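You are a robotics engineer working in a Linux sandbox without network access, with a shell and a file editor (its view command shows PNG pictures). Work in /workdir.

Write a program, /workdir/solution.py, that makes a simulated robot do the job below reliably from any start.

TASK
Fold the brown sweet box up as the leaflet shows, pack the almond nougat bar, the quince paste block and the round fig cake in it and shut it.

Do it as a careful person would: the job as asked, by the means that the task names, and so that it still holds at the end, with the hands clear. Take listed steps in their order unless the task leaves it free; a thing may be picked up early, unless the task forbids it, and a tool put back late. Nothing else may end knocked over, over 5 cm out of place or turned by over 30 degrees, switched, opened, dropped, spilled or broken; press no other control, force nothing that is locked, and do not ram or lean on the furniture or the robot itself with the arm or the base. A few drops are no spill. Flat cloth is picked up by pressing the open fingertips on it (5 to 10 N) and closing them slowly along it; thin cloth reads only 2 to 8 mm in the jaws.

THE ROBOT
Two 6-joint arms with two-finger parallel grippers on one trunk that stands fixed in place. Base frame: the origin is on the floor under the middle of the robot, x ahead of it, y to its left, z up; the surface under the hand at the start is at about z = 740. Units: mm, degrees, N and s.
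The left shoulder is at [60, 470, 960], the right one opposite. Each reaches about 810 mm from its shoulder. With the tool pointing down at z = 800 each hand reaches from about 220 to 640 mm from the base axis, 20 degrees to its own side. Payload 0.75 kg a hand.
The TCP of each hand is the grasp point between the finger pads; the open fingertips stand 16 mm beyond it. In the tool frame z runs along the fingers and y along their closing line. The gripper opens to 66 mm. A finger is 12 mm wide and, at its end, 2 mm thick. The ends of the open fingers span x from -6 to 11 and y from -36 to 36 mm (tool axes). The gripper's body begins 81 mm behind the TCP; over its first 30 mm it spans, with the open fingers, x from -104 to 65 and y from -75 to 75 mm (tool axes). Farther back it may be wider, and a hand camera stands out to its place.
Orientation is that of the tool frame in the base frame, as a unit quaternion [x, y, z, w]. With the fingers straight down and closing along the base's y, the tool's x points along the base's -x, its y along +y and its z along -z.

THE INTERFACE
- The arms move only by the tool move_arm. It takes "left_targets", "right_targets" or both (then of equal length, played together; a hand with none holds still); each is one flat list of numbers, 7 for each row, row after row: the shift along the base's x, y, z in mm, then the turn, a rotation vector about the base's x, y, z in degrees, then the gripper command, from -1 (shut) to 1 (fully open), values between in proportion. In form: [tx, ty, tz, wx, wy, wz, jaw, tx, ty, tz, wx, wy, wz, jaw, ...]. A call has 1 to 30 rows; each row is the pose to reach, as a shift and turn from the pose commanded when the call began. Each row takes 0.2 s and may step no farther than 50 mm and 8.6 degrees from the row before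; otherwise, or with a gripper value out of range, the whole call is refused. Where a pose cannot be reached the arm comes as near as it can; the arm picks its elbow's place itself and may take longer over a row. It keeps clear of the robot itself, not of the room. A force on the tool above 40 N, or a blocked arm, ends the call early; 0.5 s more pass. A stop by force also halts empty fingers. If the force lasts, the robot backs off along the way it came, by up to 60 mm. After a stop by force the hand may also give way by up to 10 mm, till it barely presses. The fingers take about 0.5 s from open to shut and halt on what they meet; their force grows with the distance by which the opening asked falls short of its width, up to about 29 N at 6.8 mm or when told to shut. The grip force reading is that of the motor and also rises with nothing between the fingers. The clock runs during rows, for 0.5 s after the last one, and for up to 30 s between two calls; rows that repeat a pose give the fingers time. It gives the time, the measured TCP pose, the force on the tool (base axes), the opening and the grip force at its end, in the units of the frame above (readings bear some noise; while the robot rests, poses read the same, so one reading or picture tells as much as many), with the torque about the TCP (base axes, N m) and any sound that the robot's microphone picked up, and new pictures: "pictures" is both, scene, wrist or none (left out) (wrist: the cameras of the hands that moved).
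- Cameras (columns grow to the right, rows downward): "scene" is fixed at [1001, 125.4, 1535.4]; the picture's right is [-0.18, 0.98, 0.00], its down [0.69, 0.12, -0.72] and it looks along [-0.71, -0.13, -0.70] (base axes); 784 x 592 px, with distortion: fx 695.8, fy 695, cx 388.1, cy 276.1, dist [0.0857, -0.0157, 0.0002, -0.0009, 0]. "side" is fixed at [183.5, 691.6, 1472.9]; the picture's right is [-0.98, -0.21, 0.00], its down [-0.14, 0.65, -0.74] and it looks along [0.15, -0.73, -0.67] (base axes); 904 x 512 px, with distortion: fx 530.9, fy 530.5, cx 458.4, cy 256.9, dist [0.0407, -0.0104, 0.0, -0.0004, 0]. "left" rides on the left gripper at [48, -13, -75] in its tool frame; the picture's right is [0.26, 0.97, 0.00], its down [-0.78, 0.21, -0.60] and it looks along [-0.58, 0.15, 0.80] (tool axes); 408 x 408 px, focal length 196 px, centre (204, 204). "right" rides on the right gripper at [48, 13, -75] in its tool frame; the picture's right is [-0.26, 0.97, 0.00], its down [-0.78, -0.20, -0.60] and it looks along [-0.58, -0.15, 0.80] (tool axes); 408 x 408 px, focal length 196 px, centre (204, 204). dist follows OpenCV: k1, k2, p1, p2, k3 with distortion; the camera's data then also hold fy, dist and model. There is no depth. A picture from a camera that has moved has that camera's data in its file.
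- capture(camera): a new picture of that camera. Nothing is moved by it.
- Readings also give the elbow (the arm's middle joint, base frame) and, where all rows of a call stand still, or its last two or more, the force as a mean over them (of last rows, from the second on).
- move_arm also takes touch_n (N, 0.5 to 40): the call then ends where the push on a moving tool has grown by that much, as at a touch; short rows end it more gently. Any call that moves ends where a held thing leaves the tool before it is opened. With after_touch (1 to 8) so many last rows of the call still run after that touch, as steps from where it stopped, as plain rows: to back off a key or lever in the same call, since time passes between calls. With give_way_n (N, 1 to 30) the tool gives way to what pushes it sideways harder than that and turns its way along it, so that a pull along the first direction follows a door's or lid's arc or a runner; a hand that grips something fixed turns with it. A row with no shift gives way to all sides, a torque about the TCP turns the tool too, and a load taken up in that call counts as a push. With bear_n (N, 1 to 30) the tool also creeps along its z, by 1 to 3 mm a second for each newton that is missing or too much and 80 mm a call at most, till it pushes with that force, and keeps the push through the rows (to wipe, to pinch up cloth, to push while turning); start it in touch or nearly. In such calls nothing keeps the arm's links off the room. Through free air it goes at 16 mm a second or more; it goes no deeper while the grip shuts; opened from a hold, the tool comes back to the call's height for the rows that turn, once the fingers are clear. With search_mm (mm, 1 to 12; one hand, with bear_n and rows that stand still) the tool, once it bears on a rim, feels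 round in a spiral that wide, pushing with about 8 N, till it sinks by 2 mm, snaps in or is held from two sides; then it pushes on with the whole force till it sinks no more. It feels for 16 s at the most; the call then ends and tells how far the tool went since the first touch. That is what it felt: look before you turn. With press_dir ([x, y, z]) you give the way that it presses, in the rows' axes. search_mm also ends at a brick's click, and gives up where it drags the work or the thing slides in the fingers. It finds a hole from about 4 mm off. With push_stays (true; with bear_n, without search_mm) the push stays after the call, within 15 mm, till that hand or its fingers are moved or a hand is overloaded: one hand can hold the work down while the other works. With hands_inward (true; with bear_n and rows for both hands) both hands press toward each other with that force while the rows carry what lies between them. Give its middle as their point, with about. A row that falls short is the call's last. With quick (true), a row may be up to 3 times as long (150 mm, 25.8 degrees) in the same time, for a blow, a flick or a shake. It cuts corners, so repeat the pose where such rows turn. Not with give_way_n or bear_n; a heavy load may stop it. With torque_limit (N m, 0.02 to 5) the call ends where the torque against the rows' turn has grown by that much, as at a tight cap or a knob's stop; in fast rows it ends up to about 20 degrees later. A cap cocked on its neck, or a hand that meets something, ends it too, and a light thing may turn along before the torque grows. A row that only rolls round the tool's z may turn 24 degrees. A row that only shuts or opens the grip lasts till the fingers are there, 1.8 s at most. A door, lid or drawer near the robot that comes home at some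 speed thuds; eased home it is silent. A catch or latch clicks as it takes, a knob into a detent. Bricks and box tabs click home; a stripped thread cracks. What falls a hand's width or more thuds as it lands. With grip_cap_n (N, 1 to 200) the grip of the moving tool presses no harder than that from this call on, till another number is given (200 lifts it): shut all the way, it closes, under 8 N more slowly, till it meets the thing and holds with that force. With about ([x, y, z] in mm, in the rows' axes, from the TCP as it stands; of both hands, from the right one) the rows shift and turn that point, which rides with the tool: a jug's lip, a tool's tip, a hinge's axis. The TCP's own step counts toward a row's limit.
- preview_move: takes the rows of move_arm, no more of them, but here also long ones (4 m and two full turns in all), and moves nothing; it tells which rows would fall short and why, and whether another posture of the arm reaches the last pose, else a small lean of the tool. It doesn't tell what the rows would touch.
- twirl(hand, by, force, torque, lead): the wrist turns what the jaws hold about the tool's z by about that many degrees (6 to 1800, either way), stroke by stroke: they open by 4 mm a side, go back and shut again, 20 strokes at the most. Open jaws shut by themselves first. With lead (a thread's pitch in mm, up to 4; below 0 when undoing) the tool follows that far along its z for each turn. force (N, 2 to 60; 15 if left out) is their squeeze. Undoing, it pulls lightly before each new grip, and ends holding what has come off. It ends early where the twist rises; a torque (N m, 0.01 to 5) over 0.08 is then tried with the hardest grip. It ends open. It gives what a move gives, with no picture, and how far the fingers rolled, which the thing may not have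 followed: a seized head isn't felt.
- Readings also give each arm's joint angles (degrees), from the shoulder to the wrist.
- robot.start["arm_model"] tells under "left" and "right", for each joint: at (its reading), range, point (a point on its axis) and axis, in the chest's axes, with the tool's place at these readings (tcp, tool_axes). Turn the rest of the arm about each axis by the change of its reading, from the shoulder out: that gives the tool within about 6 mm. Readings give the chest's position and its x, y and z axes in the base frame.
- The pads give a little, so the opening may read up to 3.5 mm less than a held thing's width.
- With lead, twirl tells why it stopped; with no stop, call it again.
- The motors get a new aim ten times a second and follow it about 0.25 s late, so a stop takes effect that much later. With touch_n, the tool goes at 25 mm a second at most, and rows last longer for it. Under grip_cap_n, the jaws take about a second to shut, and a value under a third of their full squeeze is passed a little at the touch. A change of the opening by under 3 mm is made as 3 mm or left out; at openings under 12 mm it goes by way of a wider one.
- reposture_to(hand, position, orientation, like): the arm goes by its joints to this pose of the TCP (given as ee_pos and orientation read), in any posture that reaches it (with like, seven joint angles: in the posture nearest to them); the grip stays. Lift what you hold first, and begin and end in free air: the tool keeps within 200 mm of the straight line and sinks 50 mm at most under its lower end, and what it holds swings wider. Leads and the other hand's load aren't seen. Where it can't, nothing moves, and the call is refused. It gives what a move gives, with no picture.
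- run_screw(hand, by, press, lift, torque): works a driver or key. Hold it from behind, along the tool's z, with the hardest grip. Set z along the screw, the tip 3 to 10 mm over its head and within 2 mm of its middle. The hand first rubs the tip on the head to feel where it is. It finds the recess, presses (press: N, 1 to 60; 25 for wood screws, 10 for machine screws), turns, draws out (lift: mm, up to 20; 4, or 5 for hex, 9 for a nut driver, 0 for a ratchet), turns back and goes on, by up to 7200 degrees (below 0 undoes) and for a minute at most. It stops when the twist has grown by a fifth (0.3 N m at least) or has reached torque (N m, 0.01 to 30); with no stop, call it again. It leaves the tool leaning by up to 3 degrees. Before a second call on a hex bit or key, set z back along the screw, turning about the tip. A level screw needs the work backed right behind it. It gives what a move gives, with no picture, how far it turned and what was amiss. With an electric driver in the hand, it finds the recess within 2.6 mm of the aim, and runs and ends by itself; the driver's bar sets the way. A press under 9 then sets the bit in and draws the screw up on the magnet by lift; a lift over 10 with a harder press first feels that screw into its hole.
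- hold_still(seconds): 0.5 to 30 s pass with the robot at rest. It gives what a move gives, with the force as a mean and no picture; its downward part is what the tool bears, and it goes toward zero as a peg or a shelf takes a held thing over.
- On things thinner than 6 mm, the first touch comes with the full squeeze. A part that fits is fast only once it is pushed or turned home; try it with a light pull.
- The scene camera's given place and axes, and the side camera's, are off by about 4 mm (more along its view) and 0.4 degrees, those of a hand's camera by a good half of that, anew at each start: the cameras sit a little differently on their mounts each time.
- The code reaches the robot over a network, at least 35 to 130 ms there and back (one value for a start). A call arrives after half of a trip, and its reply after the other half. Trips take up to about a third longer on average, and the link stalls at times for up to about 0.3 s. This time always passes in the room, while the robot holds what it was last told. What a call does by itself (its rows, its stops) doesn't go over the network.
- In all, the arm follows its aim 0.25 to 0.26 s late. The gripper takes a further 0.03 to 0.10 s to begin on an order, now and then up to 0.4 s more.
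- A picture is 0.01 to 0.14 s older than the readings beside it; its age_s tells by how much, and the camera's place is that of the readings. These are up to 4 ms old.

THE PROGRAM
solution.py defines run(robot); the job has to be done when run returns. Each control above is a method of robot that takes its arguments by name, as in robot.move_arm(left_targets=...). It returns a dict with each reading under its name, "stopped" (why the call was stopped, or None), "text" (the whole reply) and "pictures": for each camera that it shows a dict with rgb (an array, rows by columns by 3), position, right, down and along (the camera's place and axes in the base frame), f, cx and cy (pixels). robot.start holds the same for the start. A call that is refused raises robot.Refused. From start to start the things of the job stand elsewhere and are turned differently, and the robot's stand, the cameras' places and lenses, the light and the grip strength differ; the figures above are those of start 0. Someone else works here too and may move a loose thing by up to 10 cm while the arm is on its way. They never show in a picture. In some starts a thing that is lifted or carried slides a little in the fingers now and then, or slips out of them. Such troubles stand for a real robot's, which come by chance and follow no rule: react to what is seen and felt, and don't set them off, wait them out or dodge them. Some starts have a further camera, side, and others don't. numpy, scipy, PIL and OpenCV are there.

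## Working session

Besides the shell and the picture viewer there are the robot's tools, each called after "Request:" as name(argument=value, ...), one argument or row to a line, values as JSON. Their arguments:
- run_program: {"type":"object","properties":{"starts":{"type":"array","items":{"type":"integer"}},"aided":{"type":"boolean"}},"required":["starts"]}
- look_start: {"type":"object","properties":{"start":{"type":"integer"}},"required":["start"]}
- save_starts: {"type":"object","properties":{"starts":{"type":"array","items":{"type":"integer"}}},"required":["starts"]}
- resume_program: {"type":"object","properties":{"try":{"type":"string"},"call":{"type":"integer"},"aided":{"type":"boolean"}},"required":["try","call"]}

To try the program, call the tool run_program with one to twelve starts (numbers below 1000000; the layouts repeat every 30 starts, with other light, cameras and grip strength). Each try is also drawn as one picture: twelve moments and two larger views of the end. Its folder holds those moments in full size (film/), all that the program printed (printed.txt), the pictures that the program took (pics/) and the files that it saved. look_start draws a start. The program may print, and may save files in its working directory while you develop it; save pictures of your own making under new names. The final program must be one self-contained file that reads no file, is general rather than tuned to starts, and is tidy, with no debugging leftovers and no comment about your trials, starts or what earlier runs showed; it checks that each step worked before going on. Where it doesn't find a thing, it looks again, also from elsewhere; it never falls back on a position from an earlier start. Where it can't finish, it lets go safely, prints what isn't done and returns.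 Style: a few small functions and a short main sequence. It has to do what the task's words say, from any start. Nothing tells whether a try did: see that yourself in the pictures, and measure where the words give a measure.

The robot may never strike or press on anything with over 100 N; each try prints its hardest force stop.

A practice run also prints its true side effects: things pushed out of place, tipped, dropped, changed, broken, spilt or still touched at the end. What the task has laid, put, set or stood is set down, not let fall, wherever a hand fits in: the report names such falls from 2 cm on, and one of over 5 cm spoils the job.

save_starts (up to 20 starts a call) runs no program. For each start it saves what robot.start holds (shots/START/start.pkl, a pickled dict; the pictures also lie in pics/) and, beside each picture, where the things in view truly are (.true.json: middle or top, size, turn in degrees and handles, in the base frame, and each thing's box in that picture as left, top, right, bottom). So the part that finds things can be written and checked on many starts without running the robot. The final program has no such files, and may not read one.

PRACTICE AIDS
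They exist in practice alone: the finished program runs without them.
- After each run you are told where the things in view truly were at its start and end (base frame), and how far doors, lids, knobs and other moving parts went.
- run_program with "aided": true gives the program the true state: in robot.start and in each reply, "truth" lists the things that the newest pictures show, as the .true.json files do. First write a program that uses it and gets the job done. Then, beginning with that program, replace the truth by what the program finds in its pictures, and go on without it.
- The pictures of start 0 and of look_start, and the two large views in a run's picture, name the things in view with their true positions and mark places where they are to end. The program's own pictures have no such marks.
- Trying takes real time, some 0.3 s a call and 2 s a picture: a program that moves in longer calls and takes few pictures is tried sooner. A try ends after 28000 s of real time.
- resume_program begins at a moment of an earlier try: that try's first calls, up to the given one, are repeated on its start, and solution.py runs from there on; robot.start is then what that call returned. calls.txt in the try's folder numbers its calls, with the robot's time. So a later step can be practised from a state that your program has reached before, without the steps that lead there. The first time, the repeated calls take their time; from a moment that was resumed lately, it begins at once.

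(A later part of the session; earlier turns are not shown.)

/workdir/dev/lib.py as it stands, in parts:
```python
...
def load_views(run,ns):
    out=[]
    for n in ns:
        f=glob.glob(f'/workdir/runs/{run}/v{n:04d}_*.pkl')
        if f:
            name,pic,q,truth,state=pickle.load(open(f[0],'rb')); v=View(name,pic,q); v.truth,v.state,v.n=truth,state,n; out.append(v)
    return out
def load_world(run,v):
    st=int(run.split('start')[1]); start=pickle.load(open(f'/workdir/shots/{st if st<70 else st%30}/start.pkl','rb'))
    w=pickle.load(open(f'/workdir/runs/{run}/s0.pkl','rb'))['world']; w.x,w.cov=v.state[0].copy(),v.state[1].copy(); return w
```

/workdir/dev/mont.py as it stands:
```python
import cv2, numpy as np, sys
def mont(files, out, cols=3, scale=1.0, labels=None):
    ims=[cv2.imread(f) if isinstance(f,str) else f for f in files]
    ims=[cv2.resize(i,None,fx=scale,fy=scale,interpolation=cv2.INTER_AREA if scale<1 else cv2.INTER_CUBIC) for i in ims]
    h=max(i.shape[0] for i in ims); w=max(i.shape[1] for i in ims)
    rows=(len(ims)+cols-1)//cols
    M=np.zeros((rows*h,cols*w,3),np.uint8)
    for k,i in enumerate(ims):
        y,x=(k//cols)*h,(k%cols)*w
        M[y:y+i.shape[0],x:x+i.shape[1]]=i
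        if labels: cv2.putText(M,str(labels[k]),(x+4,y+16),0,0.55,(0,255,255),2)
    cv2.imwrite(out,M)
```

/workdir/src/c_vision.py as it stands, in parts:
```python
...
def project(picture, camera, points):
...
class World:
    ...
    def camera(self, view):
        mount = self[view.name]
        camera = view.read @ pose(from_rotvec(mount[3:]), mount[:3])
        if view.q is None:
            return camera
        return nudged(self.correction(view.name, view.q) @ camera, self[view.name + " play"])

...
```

```bash
cd /workdir && cat >> dev/lib.py <<'E'
PAL=np.uint8([(0,0,0),(0,160,0),(40,90,140),(255,255,255),(0,120,255),(200,0,160)])
def around(run,ns,p,half=45,sc=3):
    ims=[];cl=[];lab=[]
    for v in load_views(run,ns):
        w=load_world(run,v); u=project(v.picture,w.camera(v),np.array(p,float)); M=np.array([[sc,0,sc*(half-u[0])],[0,sc,sc*(half-u[1])]])
        ims.append(cv2.warpAffine(v.picture['rgb'][:,:,::-1],M,(2*half*sc,)*2,flags=cv2.INTER_CUBIC)); cl.append(cv2.warpAffine(PAL[v.colours],M,(2*half*sc,)*2,flags=cv2.INTER_NEAREST)); lab.append(f'{v.n} {v.name}')
    mont(ims+cl,'/workdir/m1.png',len(ims),1,lab*2)
E
python -c "
import sys; sys.path.insert(0,'dev')
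from lib import *
around('046_start8',[44,45,47,53,58,63],[764,-363,751],35,3)"
```

```text
(no output)
```

View /workdir/m1.png

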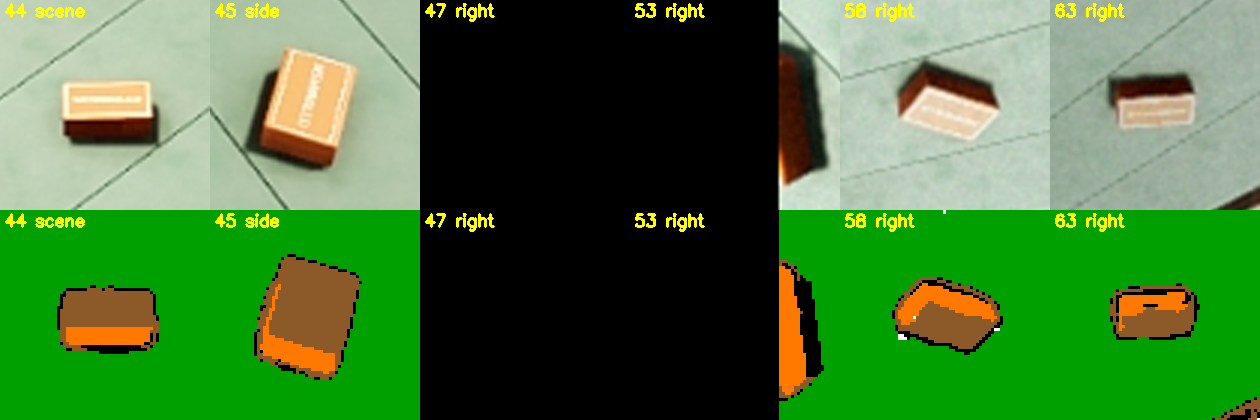

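```bash
cd /workdir && ls && wc -l src/*.py dev/*.py
```

```text
dev
m1.png
pics
runs
shots
solution.py
src
start0
   125 src/a_geom.py
    91 src/b_model.py
   356 src/c_vision.py
   217 src/d_motion.py
   325 src/e_fold.py
   158 src/f_pack.py
    47 src/g_main.py
    20 dev/an1.py
     9 dev/an10.py
    29 dev/an2.py
     9 dev/an3.py
    21 dev/an4.py
    19 dev/an5.py
    24 dev/an6.py
    26 dev/an7.py
     9 dev/an8.py
    13 dev/an9.py
     4 dev/build.py
    30 dev/col.py
    10 dev/ed.py
    66 dev/fit0.py
    35 dev/kin.py
   283 dev/lib.py
    46 dev/model.py
    12 dev/mont.py
    31 dev/scan.py
    13 dev/show.py
    33 dev/smoke.py
     5 dev/t_dry.py
    21 dev/t_find.py
    14 dev/t_scan.py
    18 dev/top.py
    24 dev/util.py
  2143 total
```

```bash
cd /workdir && cat src/a_geom.py src/b_model.py src/d_motion.py
```

```text
from contextlib import suppress
from itertools import product, takewhile

import cv2
import numpy as np
from scipy.ndimage import gaussian_filter1d, map_coordinates, minimum_filter1d
from scipy.spatial.transform import Rotation

# ------------------------------------------------------------------ geometry (mm, degrees)

X, Y, Z = np.eye(3)
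TABLE = 740.0
HANDS = ("left", "right")


def unit(v):
    return np.asarray(v, float) / np.linalg.norm(v)


def rot(axis, degrees):
    return cv2.Rodrigues(unit(axis) * np.radians(degrees))[0]


def from_rotvec(degrees):
    return cv2.Rodrigues(np.radians(np.asarray(degrees, float)))[0]


def rotvec(R):
    return Rotation.from_matrix(R).as_rotvec(degrees=True)


def pose(R=np.eye(3), p=(0, 0, 0)):
    T = np.eye(4)
    T[:3, :3], T[:3, 3] = R, p
    return T


def inv(T):
    return pose(T[:3, :3].T, -T[:3, 3] @ T[:3, :3])


def turn_about(point, axis, degrees):
    R = rot(axis, degrees)
    return pose(R, point - R @ point)


def apply(T, points):
    return np.asarray(points, float) @ T[:3, :3].T + T[:3, 3]


def nudged(T, step):
    """T shifted by step[:3] and turned about its own origin by step[3:], in base axes."""
    return pose(from_rotvec(step[3:]) @ T[:3, :3], T[:3, 3] + step[:3])


def step_between(A, B):
    return np.r_[B[:3, 3] - A[:3, 3], rotvec(B[:3, :3] @ A[:3, :3].T)]


def in_polygon(polygon, points):
    x, y = points[:, 0, None], points[:, 1, None]
    a = np.asarray(polygon, float)
    b = np.roll(a, -1, 0)
    across = a[:, 0] + (y - a[:, 1]) * (b[:, 0] - a[:, 0]) / (b[:, 1] - a[:, 1] + 1e-9)
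    return (((a[:, 1] > y) != (b[:, 1] > y)) & (x < across)).sum(1) % 2 == 1


class Chain:
    """The kinematics of one arm."""

    JOINTS = [0, 1, 3, 4, 5, 6]

    def __init__(self, start, hand):
        model, chest = start["arm_model"][hand], np.array(start["chest position"])
        self.at, self.limits, points, axes = (
            np.array(model[key])[self.JOINTS] for key in ("at", "range", "point", "axis"))
        self.points, self.axes = points + chest, np.array([unit(a) for a in axes])
        axes = Rotation.from_matrix(np.array(model["tool_axes"]).T).as_matrix()
        self.tool = pose(axes, np.array(model["tcp"]) + chest)

    def links(self, q):
        """The tool's pose, and a point on each joint's axis with that axis."""
        T, points, axes = np.eye(4), [], []
        for point, axis, turn in zip(self.points, self.axes, q - self.at):
            points.append(apply(T, point))
            axes.append(T[:3, :3] @ axis)
            T = T @ turn_about(point, axis, turn)
        return T @ self.tool, np.array(points), np.array(axes)

    def fk(self, q):
        return self.links(q)[0]

    def jacobian(self, q):
        T, points, axes = self.links(q)
        return T, np.vstack([np.radians(np.cross(axes, T[:3, 3] - points)).T, axes.T])

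    def ik(self, T, q):
        """The joint angles near q that give the pose T, or None."""
        q = np.array(q, float)
        for _ in range(40):
            here, J = self.jacobian(q)
            miss = step_between(here, T)
            if np.abs(miss).max() < 0.02:
                return q
            step = np.linalg.solve(J.T @ J + 1e-3 * np.eye(6), J.T @ miss)
            q += step * min(1, 20 / np.abs(step).max())
        return None

    def torques(self, q, point, force):
        """The joint torques (N m) that exert a force at a point of the tool."""
        T, points, axes = self.links(q)
        return (np.cross(apply(T, point) - points, force) * axes).sum(1) / 1000

    def weight(self, q):
        """The joint torques (N m) from the arm's own weight."""
        T, points, axes = self.links(q)
        middles = [points[0], points[[1, 2]].mean(0), points[[2, 4]].mean(0), points[3],
                   points[[4, 5]].mean(0), apply(T, [-8, 0, -100])]
        loads = np.triu(np.tile([0, 7.8, 7.4, 0, 1.5, 6.4], (6, 1)))
        return (np.cross(loads @ middles - loads.sum(1)[:, None] * points, -Z) * axes).sum(1) / 1000

    def margin(self, q):
        return min((q - self.limits[:, 0]).min(), (self.limits[:, 1] - q).min())


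# ------------------------------------------------------------------ the blank
# Box frame: origin in the middle of the bottom panel, Y toward the lid, Z up.

CARD = 3.0


def both_sides(half):
    return half + [(-x, y) for x, y in half[::-1]]


def mirrored(outline, sx, sy=1):
    return [(sx * x, sy * y) for x, y in outline][::sx * sy]


def blank_panels():
    """name: (parent, point on the crease, crease axis, outline lying flat, anticlockwise)."""
    ear = [(94.5, 93), (142.5, 93), (142.5, 136), (133, 153.3), (94.5, 153.3)]
    wing = [(87, 153), (100.5, 158.5), (114.5, 174), (131.5, 205), (131.5, 308), (87, 326)]
    inner = [(33, -208.5), (35, -211.5), (65, -211.5), (67, -208.5), (85.5, -208.5), (88, -156.5)]
    side = [(91.5, -93), (144.5, -93), (144.5, 93), (91.5, 93)]
    panels = {
        "base": (None, 0 * X, X, both_sides([(91.5, -96.5), (91.5, 96.5)])),
        "front": ("base", -96.5 * Y, -X, both_sides([(91.5, -149.5), (91.5, -96.5)])),
        "top": ("front", -149.5 * Y, -X, both_sides([(88, -156.5), (88, -149.5)])),
        "inner": ("top", -156.5 * Y, -X, both_sides(inner)),
        "back": ("base", 96.5 * Y, X, both_sides([(91.5, 96.5), (91.5, 149.5)])),
        "lid": ("back", 149.5 * Y, X, both_sides([(87, 149.5), (87, 332.5)])),
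        "flap": ("lid", 332.5 * Y, X, both_sides([(82, 332.5), (70.5, 376.5)])),
    }
    for s, tag in ((1, "R"), (-1, "L")):
        panels["side" + tag] = ("base", s * 91.5 * X, -s * Y, mirrored(side, s))
        panels["earF" + tag] = ("side" + tag, -93 * Y, -X, mirrored(ear, s, -1))
        panels["earB" + tag] = ("side" + tag, 93 * Y, X, mirrored(ear, s))
        panels["wing" + tag] = ("lid", s * 87 * X, -s * Y, mirrored(wing, s))
    return panels


PANELS = blank_panels()
NAMES = list(PANELS)
FOLDS = NAMES[1:]


def panel_frames(box, angles):
    """For each panel, the map from flat-blank coordinates to the base frame."""
    frames = {"base": box}
    for name in FOLDS:
        parent, point, axis, _ = PANELS[name]
        frames[name] = frames[parent] @ turn_about(point, axis, angles.get(name, 0))
    return frames


def carried_by(fold, name):
    return name is not None and (name == fold or carried_by(fold, PANELS[name][0]))


CUT, SLIT, CREASE = range(3)


def blank_marks(spacing=5):
    """Points along the cuts, slits and creases: rows of x, y, outward normal, kind, panel."""
    def on_card(p):
        return any(in_polygon(panel[3], p[None])[0] for panel in PANELS.values())

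    marks = [(s * x, -91.2, 0, 1, SLIT, 0) for s in (1, -1) for x in range(35, 66, 4)]
    for index, (name, (parent, point, axis, outline)) in enumerate(PANELS.items()):
        corners = np.array(outline, float)
        for a, b in zip(corners, np.roll(corners, -1, 0)):
            normal, count = unit([b[1] - a[1], a[0] - b[0]]), int(np.linalg.norm(b - a) / spacing)
            for p in a + np.outer((np.arange(count) + 0.5) / max(count, 1), b - a):
                if not on_card(p + 0.5 * normal):
                    marks.append((*p, *normal, CUT, index))
                    if name.startswith("ear") and on_card(p + 6 * normal):
                        marks.append((*(p + 1.5 * normal), *normal, SLIT, index))
                elif parent and abs((p - point[:2]) @ normal) < 0.1:
                    marks.append((*p, *normal, CREASE, index))
    return np.array(marks)


MARKS = blank_marks()
CARRIES = np.array([[carried_by(fold, name) for fold in FOLDS] for name in NAMES])


def outlines(frames):
    return [apply(frames[name], [(x, y, 0) for x, y in PANELS[name][3]]) for name in NAMES]


def outside(panel, radius, off=0, **angles):
    """A point outside a panel's middle line, in the box frame, so far from its crease."""
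    return apply(panel_frames(np.eye(4), angles)[panel], PANELS[panel][1] + [0, radius, -CARD / 2 - off])


# ------------------------------------------------------------------ moving

TIP = np.array([2.5, 0, 16.0])  # the middle of the fingertips in the tool frame
OPEN = 66.0
DOWN = np.diag([-1.0, 1, -1])
GIVE = np.array([0.5, 0.216, 0.252, 0.73, 0.7, 2.0])  # degrees that each joint yields per N m
SAG = np.array([0, 0.16, 0.185, 0.55, 0.42, 0])  # degrees per N m of the arm's own weight
DRAG = np.array([[0.3, 0.2, 0.28, 0.15, 0.13, 0.3], [0, 0.075, 0.065, 0, 0, 0]])  # friction: flat, by weight
CALIBRATION = [(340, 150, 900, 25, 10, 20), (380, 110, 840, 15, -15, 100), (300, 130, 830, 35, 15, 60), (340, 90, 850, 30, -10, 0)]


class Failed(Exception):
    """A step that cannot be finished."""


def tool(tip, along, closing, finger=0.0):
    """The tool pose with its fingers along `along`, and the fingertip at tool y = finger on `tip`."""
    z = unit(along)
    y = unit(closing - (closing @ z) * z)
    R = np.array([np.cross(y, z), y, z]).T
    return pose(R, np.asarray(tip, float) - R @ (TIP + finger * Y))


class Aim:
    """A true tool pose with its finger gap and the force that the fingertips are to exert."""

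    def __init__(self, T, gap, force=(0, 0, 0)):
        self.T, self.gap, self.force = T, gap, np.asarray(force, float)

    def toward(self, other, share):
        return Aim(nudged(self.T, step_between(self.T, other.T) * share),
                   self.gap + (other.gap - self.gap) * share, self.force + (other.force - self.force) * share)

    def rows_to(self, other, speed):
        shift, turn = np.linalg.norm(step_between(self.T @ pose(p=TIP), other.T @ pose(p=TIP)).reshape(2, 3), axis=1)
        return max(shift / speed, turn / 6) + np.linalg.norm(other.force - self.force) / 6


def raised(T, height):
    """A tool pose lifted so that the fingertips are at least so high over the table."""
    return pose(p=max(TABLE + height - apply(T, TIP)[2], 0) * Z) @ T


class Arm:
    """One arm: its readings, its standing order, and where it truly is."""

    def __init__(self, hand, world, start):
        self.hand, self.world, self.chain = hand, world, world.chains[hand]
        self.side = np.sign(self.chain.points[0][1])
        self.home = pose(DOWN, [340, self.side * 380, 930])
        self.update(start)
        self.restart(self.q)

    def update(self, reply):
        hand = self.hand
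        self.read = pose(Rotation.from_quat(reply[hand + "_orientation"]).as_matrix(), reply[hand + "_ee_pos"])
        self.q = np.array(reply[hand + "_joint angles"])[Chain.JOINTS]
        self.width, self.force = reply[hand + "_grip_width"], np.array(reply[hand + "_ft_force"])

    def restart(self, order):
        """Plan afresh from where the hand is, with these joint angles as the standing order."""
        self.order, self.aim = order, Aim(self.true, self.width)
        self.planned, self.strained, self.heading = self.q, self.q, np.zeros(6)

    @property
    def true(self):
        return self.world.correction(self.hand, self.q) @ self.read

    def solve(self, T, q):
        """The joint readings near q at which the tool truly is at T, or None if out of reach."""
        error = self.world[self.hand + " joints"]
        q = self.chain.ik(inv(self.world.foot(self.hand)) @ T, q + error)
        return q - error if q is not None and self.chain.margin(q - error) > 0.3 else None

    def posture(self, T):
        """The joint readings, with the elbow up and the wrist unflipped, that put the tool at T, or None."""
        x, y, _ = T[:3, 3] - self.chain.points[0]
        for roll in (0, 120, -120):
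            q = self.solve(T, np.array([np.degrees(np.arctan2(y, x)) * self.chain.axes[0, 2], 30, 90, 0, 60, roll]))
            if q is not None and q[4] > 0:
                return q
        return None

    def at(self, q):
        return self.world.foot(self.hand) @ self.chain.fk(q + self.world[self.hand + " joints"])

    def order_for(self, aim):
        """The joint angles to order so that the soft joints end up at the aim and exert its force."""
        q = self.solve(aim.T, self.planned)
        if q is None:
            raise Failed(f"the {self.hand} hand cannot reach {aim.T[:3, 3].round()}")
        weight, push = self.chain.weight(q), self.chain.torques(q, TIP, aim.force)
        strained = q + 0.2 * GIVE * push
        self.heading = np.clip(self.heading + (strained - self.strained) / 0.1, -1, 1)
        self.planned, self.strained = q, strained
        q = q - SAG * weight + GIVE * push + (DRAG[0] + DRAG[1] * np.abs(weight - push)) * self.heading
        return np.clip(q, *(self.chain.limits + [0.2, -0.2]).T)

    def stride(self, q, then):
        """How many rows a step between two orders fills."""
        shift, turn = np.linalg.norm(step_between(self.chain.fk(q), self.chain.fk(then)).reshape(2, 3), axis=1)
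        return max(shift / 45, turn / 7.5, np.abs(then - q).max() / 12)


class Rig:
    """The robot with what it knows of its world."""

    def __init__(self, robot):
        self.robot = robot
        self.world = World({hand: Chain(robot.start, hand) for hand in HANDS})
        self.arms = {hand: Arm(hand, self.world, robot.start) for hand in HANDS}
        self.fixed = [name for name in robot.start["pictures"] if name not in HANDS]

    def move(self, paths, speed=25, rest=0, **options):
        """Take arms through their aims in step, at most `speed` mm a row; gives the replies' text."""
        rows = {arm: [(arm.order, arm.aim.gap)] for arm in paths}
        for aims in zip(*paths.values()):
            count = 1 + int(max(arm.aim.rows_to(aim, speed) for arm, aim in zip(paths, aims)))
            for share in np.arange(1, count + 1) / count:
                steps = {arm: arm.aim.toward(aim, share) for arm, aim in zip(paths, aims)}
                spans = {arm: (rows[arm][-1][0], arm.order_for(step)) for arm, step in steps.items()}
                parts = 1 + int(max(arm.stride(*span) for arm, span in spans.items()))
                for arm, span in spans.items():
                    rows[arm] += [(q, steps[arm].gap) for q in np.linspace(*span, parts + 1)[1:]]
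            for arm, aim in zip(paths, aims):
                arm.aim = aim
        rows = {arm: r[1:] + r[-1:] * rest for arm, r in rows.items()}
        return "".join(self.send({arm: r[first:first + 30] for arm, r in rows.items()}, **options)
                       for first in range(0, max(map(len, rows.values())), 30))

    def send(self, rows, **options):
        targets = {arm.hand + "_targets": [float(v) for q, gap in r for v in (
            *step_between(arm.chain.fk(arm.order), arm.chain.fk(q)), np.clip(2 * gap / OPEN - 1, -1, 1))]
            for arm, r in rows.items()}
        reply = self.note(self.robot.move_arm(**targets, **options))
        trouble = reply["stopped"] or ("out of reach" in reply["text"] and "a pose was out of reach")
        for arm, r in rows.items():
            arm.order = r[-1][0]
            if trouble:
                arm.restart(arm.q - SAG * arm.chain.weight(arm.q))
                arm.aim.gap = min(r[0][1], arm.width)
        if trouble:
            raise Failed(trouble)
        return reply["text"]

    def note(self, reply):
        for arm in self.arms.values():
            arm.update(reply)
        return reply

    def go(self, arm, T, gap=None, force=(0, 0, 0), **options):
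        return self.move({arm: [Aim(T, arm.aim.gap if gap is None else gap, force)]}, **options)

    def travel(self, goals, height=85):
        """Stop pushing, then go up, across by the joints, and down to the goals."""
        paths = {}
        for arm, goal in goals.items():
            here, gap = arm.aim.T, arm.aim.gap
            ends = arm.solve(raised(here, height), arm.planned), arm.posture(raised(goal.T, height))
            if any(q is None for q in ends):
                raise Failed(f"the {arm.hand} hand has no way to {goal.T[:3, 3].round()}")
            paths[arm] = [Aim(here, gap)] + [Aim(raised(arm.at(q), height), g) for q, g in zip(
                np.linspace(*ends, 4), np.linspace(gap, goal.gap, 4))] + [goal]
        return self.move(paths)

    def park(self, *arms):
        self.travel({arm: Aim(arm.home, OPEN) for arm in arms or self.arms.values()}, 110)

    def withdraw(self):
        """Let go, rise clear, and go home by the joints, after which the standing orders are known for sure."""
        for arm in sorted(self.arms.values(), key=lambda arm: -arm.true[2, 3]):
            arm.restart(arm.order)
            for T in (arm.true, raised(arm.true, 150)):
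                with suppress(Failed, self.robot.Refused):
                    self.go(arm, T, min(arm.width + 15, OPEN), rest=2, grip_cap_n=200)
        for arm in self.arms.values():
            q = arm.chain.ik(arm.home, arm.posture(arm.home))
            with suppress(self.robot.Refused):
                self.note(self.robot.reposture_to(hand=arm.hand, position=arm.home[:3, 3].tolist(),
                                                  orientation=[0, 1, 0, 0], like=np.insert(q, 2, 0).tolist()))
                arm.restart(q)

    def wait(self, seconds):
        self.note(self.robot.hold_still(seconds=seconds))

    def view(self, name):
        picture = self.robot.capture(camera=name)["pictures"][name]
        return View(name, picture, self.arms[name].q if name in HANDS else None)

    def views(self, *arms):
        return [self.view(name) for name in self.fixed + [arm.hand for arm in arms]]

    def look(self, *arms, shift=2.0, folds=()):
        """Find the box and these folds again with the fixed cameras and those of these hands; gives how far it has moved."""
        views, corners = self.views(*arms), outlines(self.world.frames)[0]
        self.world.locate_box(views[:len(self.fixed)], 150, 30)
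        self.world.loosen(shift, shift / 3)
        self.world.observe(views)
        self.world.gauge(views, folds)
        return np.linalg.norm(outlines(self.world.frames)[0] - corners, axis=1).max()

    def find_blank(self):
        """Find the flat blank, then look at it from several poses of each hand to learn that arm's errors."""
        self.withdraw()
        self.world.x[self.world.part["box"]] = 450, 0, TABLE + CARD / 2, 0, 0, 0
        views = self.views()
        if self.world.locate_box(views + [View(name, self.robot.start["pictures"][name]) for name in self.fixed], 400, 180) <= 0.4:
            raise Failed("the blank is not to be seen")
        self.world.observe(views)
        for arm in self.arms.values():
            for x, y, z, tilt, nod, turn in CALIBRATION:
                R = rot(X, -arm.side * tilt) @ rot(Y, nod) @ rot(Z, -arm.side * turn) @ DOWN
                self.go(arm, pose(R, [x, arm.side * y, z]), speed=35, rest=1)
                self.look(arm, shift=0)
            self.park(arm)
```

```bash
cd /workdir && cat src/c_vision.py
```

```text
# ------------------------------------------------------------------ seeing


def camera_pose(picture):
    axes = np.array([picture["right"], picture["down"], picture["along"]]).T
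    return pose(Rotation.from_matrix(axes).as_matrix(), picture["position"])


def project(picture, camera, points):
    q = (points - camera[:3, 3]) @ camera[:3, :3]
    depth = np.maximum(q[..., 2], 5)
    x, y = q[..., 0] / depth, q[..., 1] / depth
    if "dist" in picture:
        k1, k2, p1, p2, k3 = picture["dist"]
        r = np.minimum(x * x + y * y, 1.5)
        bend = 1 + k1 * r + k2 * r * r + k3 * r ** 3
        x, y = (x * bend + 2 * p1 * x * y + p2 * (r + 2 * x * x),
                y * bend + p1 * (r + 2 * y * y) + 2 * p2 * x * y)
    return np.stack([picture["f"] * x + picture["cx"],
                     picture.get("fy", picture["f"]) * y + picture["cy"]], -1)


def first_hit(frames, eye, points):
    """How far along each ray (0 at the eye, 1 at the point) card is first met, and which panel."""
    reach, which = np.full(len(points), np.inf), np.full(len(points), -1)
    for index, name in enumerate(NAMES):
        back = inv(frames[name])
        e, d = apply(back, eye), (points - eye) @ back[:3, :3].T
        t = (np.sign(e[2]) * CARD / 2 - e[2]) / (d[:, 2] + 1e-9)
        hit = (t > 0) & (t < reach) & in_polygon(PANELS[name][3], e + t[:, None] * d)
        reach[hit], which[hit] = t[hit], index
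    return reach, which


def shadow(parts, eye, half, mm):
    """A map of the level plane round the origin, marking what convex parts hide of it from an eye."""
    hidden = np.zeros((2 * half + 1,) * 2, np.float32)
    for part in parts:
        rays = part - eye
        flat = (eye - rays * eye[2] / np.minimum(rays[:, 2:], -10))[:, 1::-1] / mm + half
        cv2.fillConvexPoly(hidden, cv2.convexHull(np.int32(np.round(16 * flat))), 1, shift=4)
    return hidden


UNKNOWN, GREEN, BROWN, WHITE, ORANGE, PURPLE = range(6)
CARD_LIKES = np.float32([0, -1, 1, -0.5, 0, -1])


def colour_classes(red, yellow, value):
    """The colour of each pixel, from the logarithms of red over green and of green over blue."""
    warm = (yellow > 0.075) & (red > 0.01)
    rules = {
        UNKNOWN: value < 40,
        GREEN: (red < -0.04) & (yellow > -0.03) & (yellow - red > 0.13),
        PURPLE: (red > 0.05) & (yellow < -0.15),
        WHITE: (np.abs(yellow) <= 0.075) & (value > 140),
        ORANGE: warm & (red > 0.08) & ((yellow < 1.25 * red) | (red > 0.27)) & (value + 200 * red > 200),
        BROWN: warm & (yellow > red),
    }
    return np.select(list(rules.values()), list(rules)).astype(np.uint8)


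class View:
    """One picture, with the arm's joint readings if its camera rides on a hand."""

    def __init__(self, name, picture, q=None):
        self.name, self.picture, self.q = name, picture, q
        self.read = camera_pose(picture)
        rgb = picture["rgb"].astype(np.float32)
        red, green, blue = np.moveaxis(np.log(rgb + 12), 2, 0)
        self.channels = red - green, green - blue, np.log(rgb.mean(2) + 10), rgb.max(2)
        self.colours = colour_classes(*(cv2.GaussianBlur(self.channels[k], (0, 0), 0.7) for k in (0, 1, 3)))

    def profiles(self, uv, normal, offsets):
        along = np.c_[-normal[:, 1], normal[:, 0]][:, None]
        line = uv[:, None] + offsets[:, None] * normal[:, None]
        lines = np.array([line + k * along for k in (-1.5, 0, 1.5)])
        return [map_coordinates(c, [lines[..., 1], lines[..., 0]], order=1, mode="nearest").mean(0)
                for c in self.channels]


def visible_marks(view, camera, frames, angles):
    """The marks that should show: their rows, places, pixels and outward normals in the picture."""
    eye, kind, panel = camera[:3, 3], MARKS[:, 4], MARKS[:, 5].astype(int)
    F = np.array([frames[name] for name in NAMES])[panel]
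    points = np.einsum("nij,nj->ni", F[:, :3, :2], MARKS[:, :2]) + F[:, :3, 3]
    outward, face = np.einsum("nij,nj->ni", F[:, :3, :2], MARKS[:, 2:4]), F[:, :3, 2]
    facing = np.sign(((eye - points) * face).sum(1))
    rim_shows = (kind == CUT) & (((eye - points) * outward).sum(1) > 0)
    points = points + face * (CARD / 2 * np.where(rim_shows, -facing, facing))[:, None]
    distance = np.linalg.norm(points - eye, axis=1)
    across = np.cross(np.cross(face, outward), points - eye)
    across *= (np.sign((across * outward).sum(1)) / (np.linalg.norm(across, axis=1) + 1e-9))[:, None]
    uv = project(view.picture, camera, points)
    normal = project(view.picture, camera, points + np.cross(face, outward)) - uv
    normal = np.c_[normal[:, 1], -normal[:, 0]] / (np.linalg.norm(normal, axis=1)[:, None] + 1e-9)
    normal *= np.sign(((project(view.picture, camera, points + across) - uv) * normal).sum(1))[:, None]
    size = np.array(view.channels[0].shape[::-1])
    shown = ((points - eye) @ camera[:3, 2] > 20) & (uv > 3).all(1) & (uv < size - 4).all(1)
    reach, which = first_hit(frames, eye, points)
    shown &= (reach > 1 - 4 / distance) | (which == panel)
    pixel = (distance / view.picture["f"])[:, None]
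    beyond = [first_hit(frames, eye, points + across * np.maximum(k * pixel, k))[1] for k in (2.5, 5)]
    bent = np.abs([0] + [angles[name] for name in FOLDS])[panel] > 8
    shown &= np.where(kind == CUT, (beyond[0] < 0) & (beyond[1] < 0), (facing > 0) & ~bent)
    return MARKS[shown], points[shown], uv[shown], normal[shown]


def find_marks(view, kind, uv, normal, span):
    """Search along each normal for its mark; gives which were found, and where."""
    offsets = np.arange(-span - 6, span + 6.1, 0.5)
    red, _, light, value = view.profiles(uv, normal, offsets)
    lit = minimum_filter1d(value, 13) > 55
    cut = -gaussian_filter1d(red, 2.5, order=1) * 6.3 / 0.06 * lit
    cut *= np.roll(red, 6, 1) > -0.03
    flanks = np.minimum(np.roll(red, 12, 1), np.roll(red, -12, 1)) > -0.02
    slit = gaussian_filter1d(light, 2.5, order=2) * 80 * flanks
    crease = gaussian_filter1d(light, 5, order=2) * 2400
    crease *= (minimum_filter1d(red, 25) > -0.02) & (minimum_filter1d(value, 25) > 70)
    score = np.choose(kind.astype(int)[:, None], [cut, slit, crease])[:, 12:-12]
    offsets = offsets[12:-12]
    best = (np.minimum(score, 4 + score / 20) * np.exp(-0.5 * (offsets / span) ** 2)).argmax(1)
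    inner, rows = np.clip(best, 1, len(offsets) - 2), np.arange(len(best))
    a, b, c = (score[rows, inner + k] for k in (-1, 0, 1))
    shift = offsets[inner] + np.clip(0.25 * (a - c) / (a - 2 * b + c - 1e-9), -1, 1)
    return (b > 1) & (best == inner), uv + shift[:, None] * normal


class World:
    """What is known of the box, the arms' joint errors and the cameras' mounts, with its spread."""

    SPREADS = {
        "box": [30, 30, 0.3, 0.05, 0.05, 8], "folds": [0.05] * len(FOLDS),
        "left joints": [1.5, 1.2, 1.5, 3, 3, 3.5], "right joints": [1.5, 1.2, 1.5, 3, 3, 3.5],
        "left foot": [1.5] * 3 + [0.2] * 3, "right foot": [1.5] * 3 + [0.2] * 3,
        "left": [2, 2, 2, 0.3, 0.3, 0.3], "right": [2, 2, 2, 0.3, 0.3, 0.3],
        "scene": [5, 5, 5, 0.4, 0.4, 0.4], "side": [5, 5, 5, 0.4, 0.4, 0.4],
        "left play": [0.7] * 3 + [0.15] * 3, "right play": [0.7] * 3 + [0.15] * 3,
    }

    def __init__(self, chains):
        self.chains = chains
        ends = np.cumsum([len(s) for s in self.SPREADS.values()])
        self.part = {k: np.arange(e - len(s), e) for (k, s), e in zip(self.SPREADS.items(), ends)}
        self.x = np.zeros(ends[-1])
        self.cov = np.diag(np.concatenate(list(self.SPREADS.values())) ** 2)

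    def __getitem__(self, key):
        return self.x[self.part[key]]

    def reset(self, index, value, spread):
        self.x[index] = value
        self.cov[index, :] = self.cov[:, index] = 0
        self.cov[index, index] = np.square(spread)

    def expect(self, **folds):
        """Give folds a new guess, each as (angle, spread)."""
        for name, (angle, spread) in folds.items():
            self.reset(self.part["folds"][FOLDS.index(name)], angle, spread)

    def loosen(self, shift, turn):
        index = self.part["box"][[0, 1, 5]]
        self.cov[index, index] += np.square([shift, shift, turn])

    @property
    def box(self):
        x = self["box"]
        return pose(from_rotvec([x[3], x[4], 0]) @ rot(Z, x[5]), x[:3])

    @property
    def angles(self):
        return dict(zip(FOLDS, self["folds"]))

    @property
    def frames(self):
        return panel_frames(self.box, self.angles)

    def correction(self, hand, q):
        """The map from where a hand is read to where it is."""
        chain = self.chains[hand]
        return self.foot(hand) @ chain.fk(q + self[hand + " joints"]) @ inv(chain.fk(q))

    def foot(self, hand):
        """How the arm as a whole stands off its nominal place."""
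        shoulder = pose(p=self.chains[hand].points[1])
        return nudged(shoulder, self[hand + " foot"]) @ inv(shoulder)

    def camera(self, view):
        mount = self[view.name]
        camera = view.read @ pose(from_rotvec(mount[3:]), mount[:3])
        if view.q is None:
            return camera
        return nudged(self.correction(view.name, view.q) @ camera, self[view.name + " play"])

    def slopes(self, view, camera, frames, points, panel, normal):
        """How each point's distance from its mark in the picture changes with the state."""
        uv = project(view.picture, camera, points)
        g = np.array([((project(view.picture, camera, points + 0.1 * a) - uv) * normal).sum(1) * 10
                      for a in (X, Y, Z)]).T

        def turning(point, axes):
            return np.radians(np.cross(points - point, g) @ np.transpose(axes))

        J = np.zeros((len(points), len(self.x)))
        J[:, self.part["box"]] = np.c_[g, turning(self["box"][:3], np.eye(3))]
        for k, name in enumerate(FOLDS):
            F, (_, point, axis, _) = frames[name], PANELS[name]
            J[:, self.part["folds"][k]] = turning(apply(F, point), F[:3, :3] @ axis) * CARRIES[panel, k]
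        J[:, self.part[view.name]] = -np.c_[g @ camera[:3, :3], turning(camera[:3, 3], camera[:3, :3].T)]
        if view.q is not None:
            J[:, self.part[view.name + " play"]] = -np.c_[g, turning(camera[:3, 3], np.eye(3))]
            _, pivots, axes = self.chains[view.name].links(view.q + self[view.name + " joints"])
            J[:, self.part[view.name + " foot"]] = -np.c_[g, turning(pivots[1], np.eye(3))]
            J[:, self.part[view.name + " joints"]] = -np.array(list(map(turning, pivots, axes))).T
        return J, uv

    def observe(self, views, rounds=7):
        """Fit the state to these pictures, narrowing the search round by round."""
        for hand in HANDS:
            self.reset(self.part[hand + " play"], 0, self.SPREADS[hand + " play"])
        prior, known, spread = self.x.copy(), np.linalg.inv(self.cov), self.cov
        for step in range(rounds):
            found, frames = [], self.frames
            for view in views:
                camera = self.camera(view)
                marks, points, uv, normal = visible_marks(view, camera, frames, self.angles)
                panel = marks[:, 5].astype(int)
                J, _ = self.slopes(view, camera, frames, points, panel, normal)
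                doubt = np.sqrt(np.einsum("ni,ij,nj->n", J, spread, J))
                span = np.clip(2.2 * doubt * 0.62 ** step, 2.5, 40)
                usable = span < np.array([99, 20, 9])[marks[:, 4].astype(int)]
                seen, where = np.zeros(len(span), bool), uv.copy()
                for low, high in ((0, 3), (3, 5), (5, 9), (9, 16), (16, 26), (26, 40)):
                    pick = usable & (span > low) & (span <= high)
                    if pick.any():
                        seen[pick], where[pick] = find_marks(view, marks[pick, 4], uv[pick], normal[pick], high)
                miss = ((uv - where) * normal).sum(1)
                found.append((J[seen], miss[seen], span[seen], marks[seen]))
                view.tally = marks, seen & (np.abs(miss) < 1.5), uv, where
            J, miss, span, marks = (np.concatenate(part) for part in zip(*found))
            move = np.zeros(len(self.x))
            for _ in range(6):
                weight = np.where(marks[:, 4] == CREASE, 0.3, 1) / (0.45 * span) ** 2
                weight /= 1 + ((miss + J @ move) / (0.25 * span)) ** 2
                H = known + J.T @ (J * weight[:, None])
                move = -np.linalg.solve(H, J.T @ (weight * miss) + known @ (self.x - prior))
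            self.x += move
        self.cov = np.linalg.inv(H)

    def overhead(self, view, middle, reach, mm):
        """The colours that a view shows on a level square round a point; rows go along x, columns along y."""
        steps = np.arange(-(reach // mm), reach // mm + 1) * mm
        grid = middle + np.stack(np.meshgrid(steps, steps, [0], indexing="ij"), -1)[:, :, 0]
        uv = project(view.picture, self.camera(view), grid).astype(np.float32)
        return cv2.remap(view.colours, np.clip(uv, -9, 9999), None, cv2.INTER_NEAREST)

    def match(self, views, parts, likes, middle, reach, yaws, mm):
        """Where near a point a thing's outline fits best: its place, its yaw, and the fit in the best view (1 at most).

        The thing is made of convex parts, and `likes` tells how much each colour speaks for it.
        """
        size = np.linalg.norm(np.vstack(parts), axis=1).max()
        rim, half = int((8 + size / 16) / mm), int((1.15 * size + 30) / mm)
        maps = [np.float32(likes)[self.overhead(view, middle, reach + half * mm, mm)] for view in views]
        eyes, best = [self.camera(view)[:3, 3] - middle for view in views], (-np.inf,)
        for yaw in yaws:
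            fits = []
            for eye, evidence in zip(eyes, maps):
                inside = shadow([part @ rot(Z, yaw).T for part in parts], eye, half, mm)
                around = cv2.dilate(inside, cv2.getStructuringElement(cv2.MORPH_ELLIPSE, (2 * rim + 1,) * 2)) - inside
                shape = inside / inside.sum() - around / max(around.sum(), 1)
                fits.append(cv2.matchTemplate(evidence, shape / 2, cv2.TM_CCORR))
            total = cv2.GaussianBlur(sum(fits), (0, 0), 1)
            cell = np.unravel_index(total.argmax(), total.shape)
            if total[cell] > best[0]:
                best = total[cell], middle + [*(np.array(cell) - reach // mm) * mm, 0], yaw, max(fit[cell] for fit in fits)
        return best[1:]

    def gauge(self, views, folds):
        """Set each of these folds to the angle at which the box's outline fits the pictures best."""
        middle, angles = apply(self.box, 80 * Y), np.arange(-30, 131, 2.5)
        maps = [(CARD_LIKES[self.overhead(view, middle, 500, 2)], self.camera(view)[:3, 3] - middle) for view in views]

        def support(fold, angle):
            parts = [part - middle for part in outlines(panel_frames(self.box, self.angles | {fold: angle}))]
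            return sum((evidence * shadow(parts, eye, 250, 2)).sum() for evidence, eye in maps) - abs(angle - self.angles[fold])

        for fold in folds:
            self.expect(**{fold: (max(angles, key=lambda angle: support(fold, angle)), 3)})

    def locate_box(self, views, reach, turn):
        """Search round the box's last place, and move it there if it has clearly left; gives the fit."""
        parts = outlines(panel_frames(np.eye(4), self.angles))
        middle = (np.vstack(parts).max(0) + np.vstack(parts).min(0)) / 2 * Y
        was, heading = apply(self.box, middle), self["box"][5]
        place, yaw, fit = self.match(views, [part - middle for part in parts], CARD_LIKES, was, reach,
                                     heading + np.arange(-turn, turn + 1, 3), 6)
        if fit > 0.4 and (np.linalg.norm(place - was) > 10 or abs(yaw - heading) > 4):
            x, y, _ = place - rot(Z, yaw) @ middle
            self.x[self.part["box"][[0, 1, 5]]] = x, y, yaw
            self.loosen(8, 2.5)
        return fit


class Sweet:
    """A sweet's shape and colours, and where it was last seen."""

    def __init__(self, name, size, likes, grip, spot):
        self.name, self.likes, self.grip, self.spot = name, likes, grip, np.array([*spot, 0])
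        self.length, self.width, self.height = size
        self.round = self.length == self.width
        outline = [rot(Z, a)[:2, 0] for a in range(0, 360, 20)] if self.round else both_sides([(1, -1), (1, 1)])
        self.corners = np.array([(x, y, z) for x, y in outline for z in (-1, 1)]) * size / 2
        self.radius = np.linalg.norm(self.corners[0, :2])
        self.middle, self.yaw = None, 0

    @property
    def pose(self):
        return pose(rot(Z, self.yaw), self.middle)

    def search(self, world, views, near, reach):
        """Its likeliest middle and yaw near a place, and how well it fits there."""
        middle, yaw = np.array([*near[:2], TABLE + self.height / 2]), 0
        for span, turns, mm in ((reach, np.arange(0, 180, 15), 5), (16, np.arange(-15, 16, 2.5), 1)):
            middle, yaw, fit = world.match(views, [self.corners], self.likes, middle, span, [0] if self.round else yaw + turns, mm)
        return middle, yaw, fit


class Tabletop:
    """A map of where the table is and of what stands on it, apart from the blank and the sweets."""

    MIDDLE, REACH, MM = np.array([450, 0, TABLE]), 800, 4

    def __init__(self, world, views, sweets):
        green = np.any([world.overhead(view, self.MIDDLE, self.REACH, self.MM) == GREEN for view in views], 0)
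        green = cv2.morphologyEx(np.uint8(green), cv2.MORPH_CLOSE, np.ones((3, 3)))
        loose = np.zeros_like(green)
        for shape in outlines(world.frames) + [apply(sweet.pose, sweet.corners) for sweet in sweets]:
            cv2.fillConvexPoly(loose, cv2.convexHull(np.int32(np.c_[self.cells(shape)[::-1]])), 1)
        loose = cv2.dilate(loose, np.ones((17, 17)))
        green = cv2.morphologyEx(green, cv2.MORPH_OPEN, np.ones((5, 5)))
        pieces = cv2.connectedComponents(green | loose)[1]
        green &= pieces == pieces[self.cells(world["box"])]
        self.top = cv2.fillConvexPoly(np.zeros_like(green), cv2.convexHull(cv2.findNonZero(green)), 1)
        free = self.top & (green | loose)
        self.room, self.depth = (cv2.distanceTransform(part, cv2.DIST_L2, 5) * self.MM for part in (free, self.top - free))

    def cells(self, points):
        offset = np.asarray(points)[..., :2] - self.MIDDLE[:2] + self.REACH
        return tuple(np.round(np.clip(offset, 0, 2 * self.REACH) / self.MM).astype(int).T)

    def edge(self, y):
        """The x at which the table begins."""
        return self.MIDDLE[0] - self.REACH + self.MM * self.top[:, self.cells([0, y])[1]].argmax()
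```

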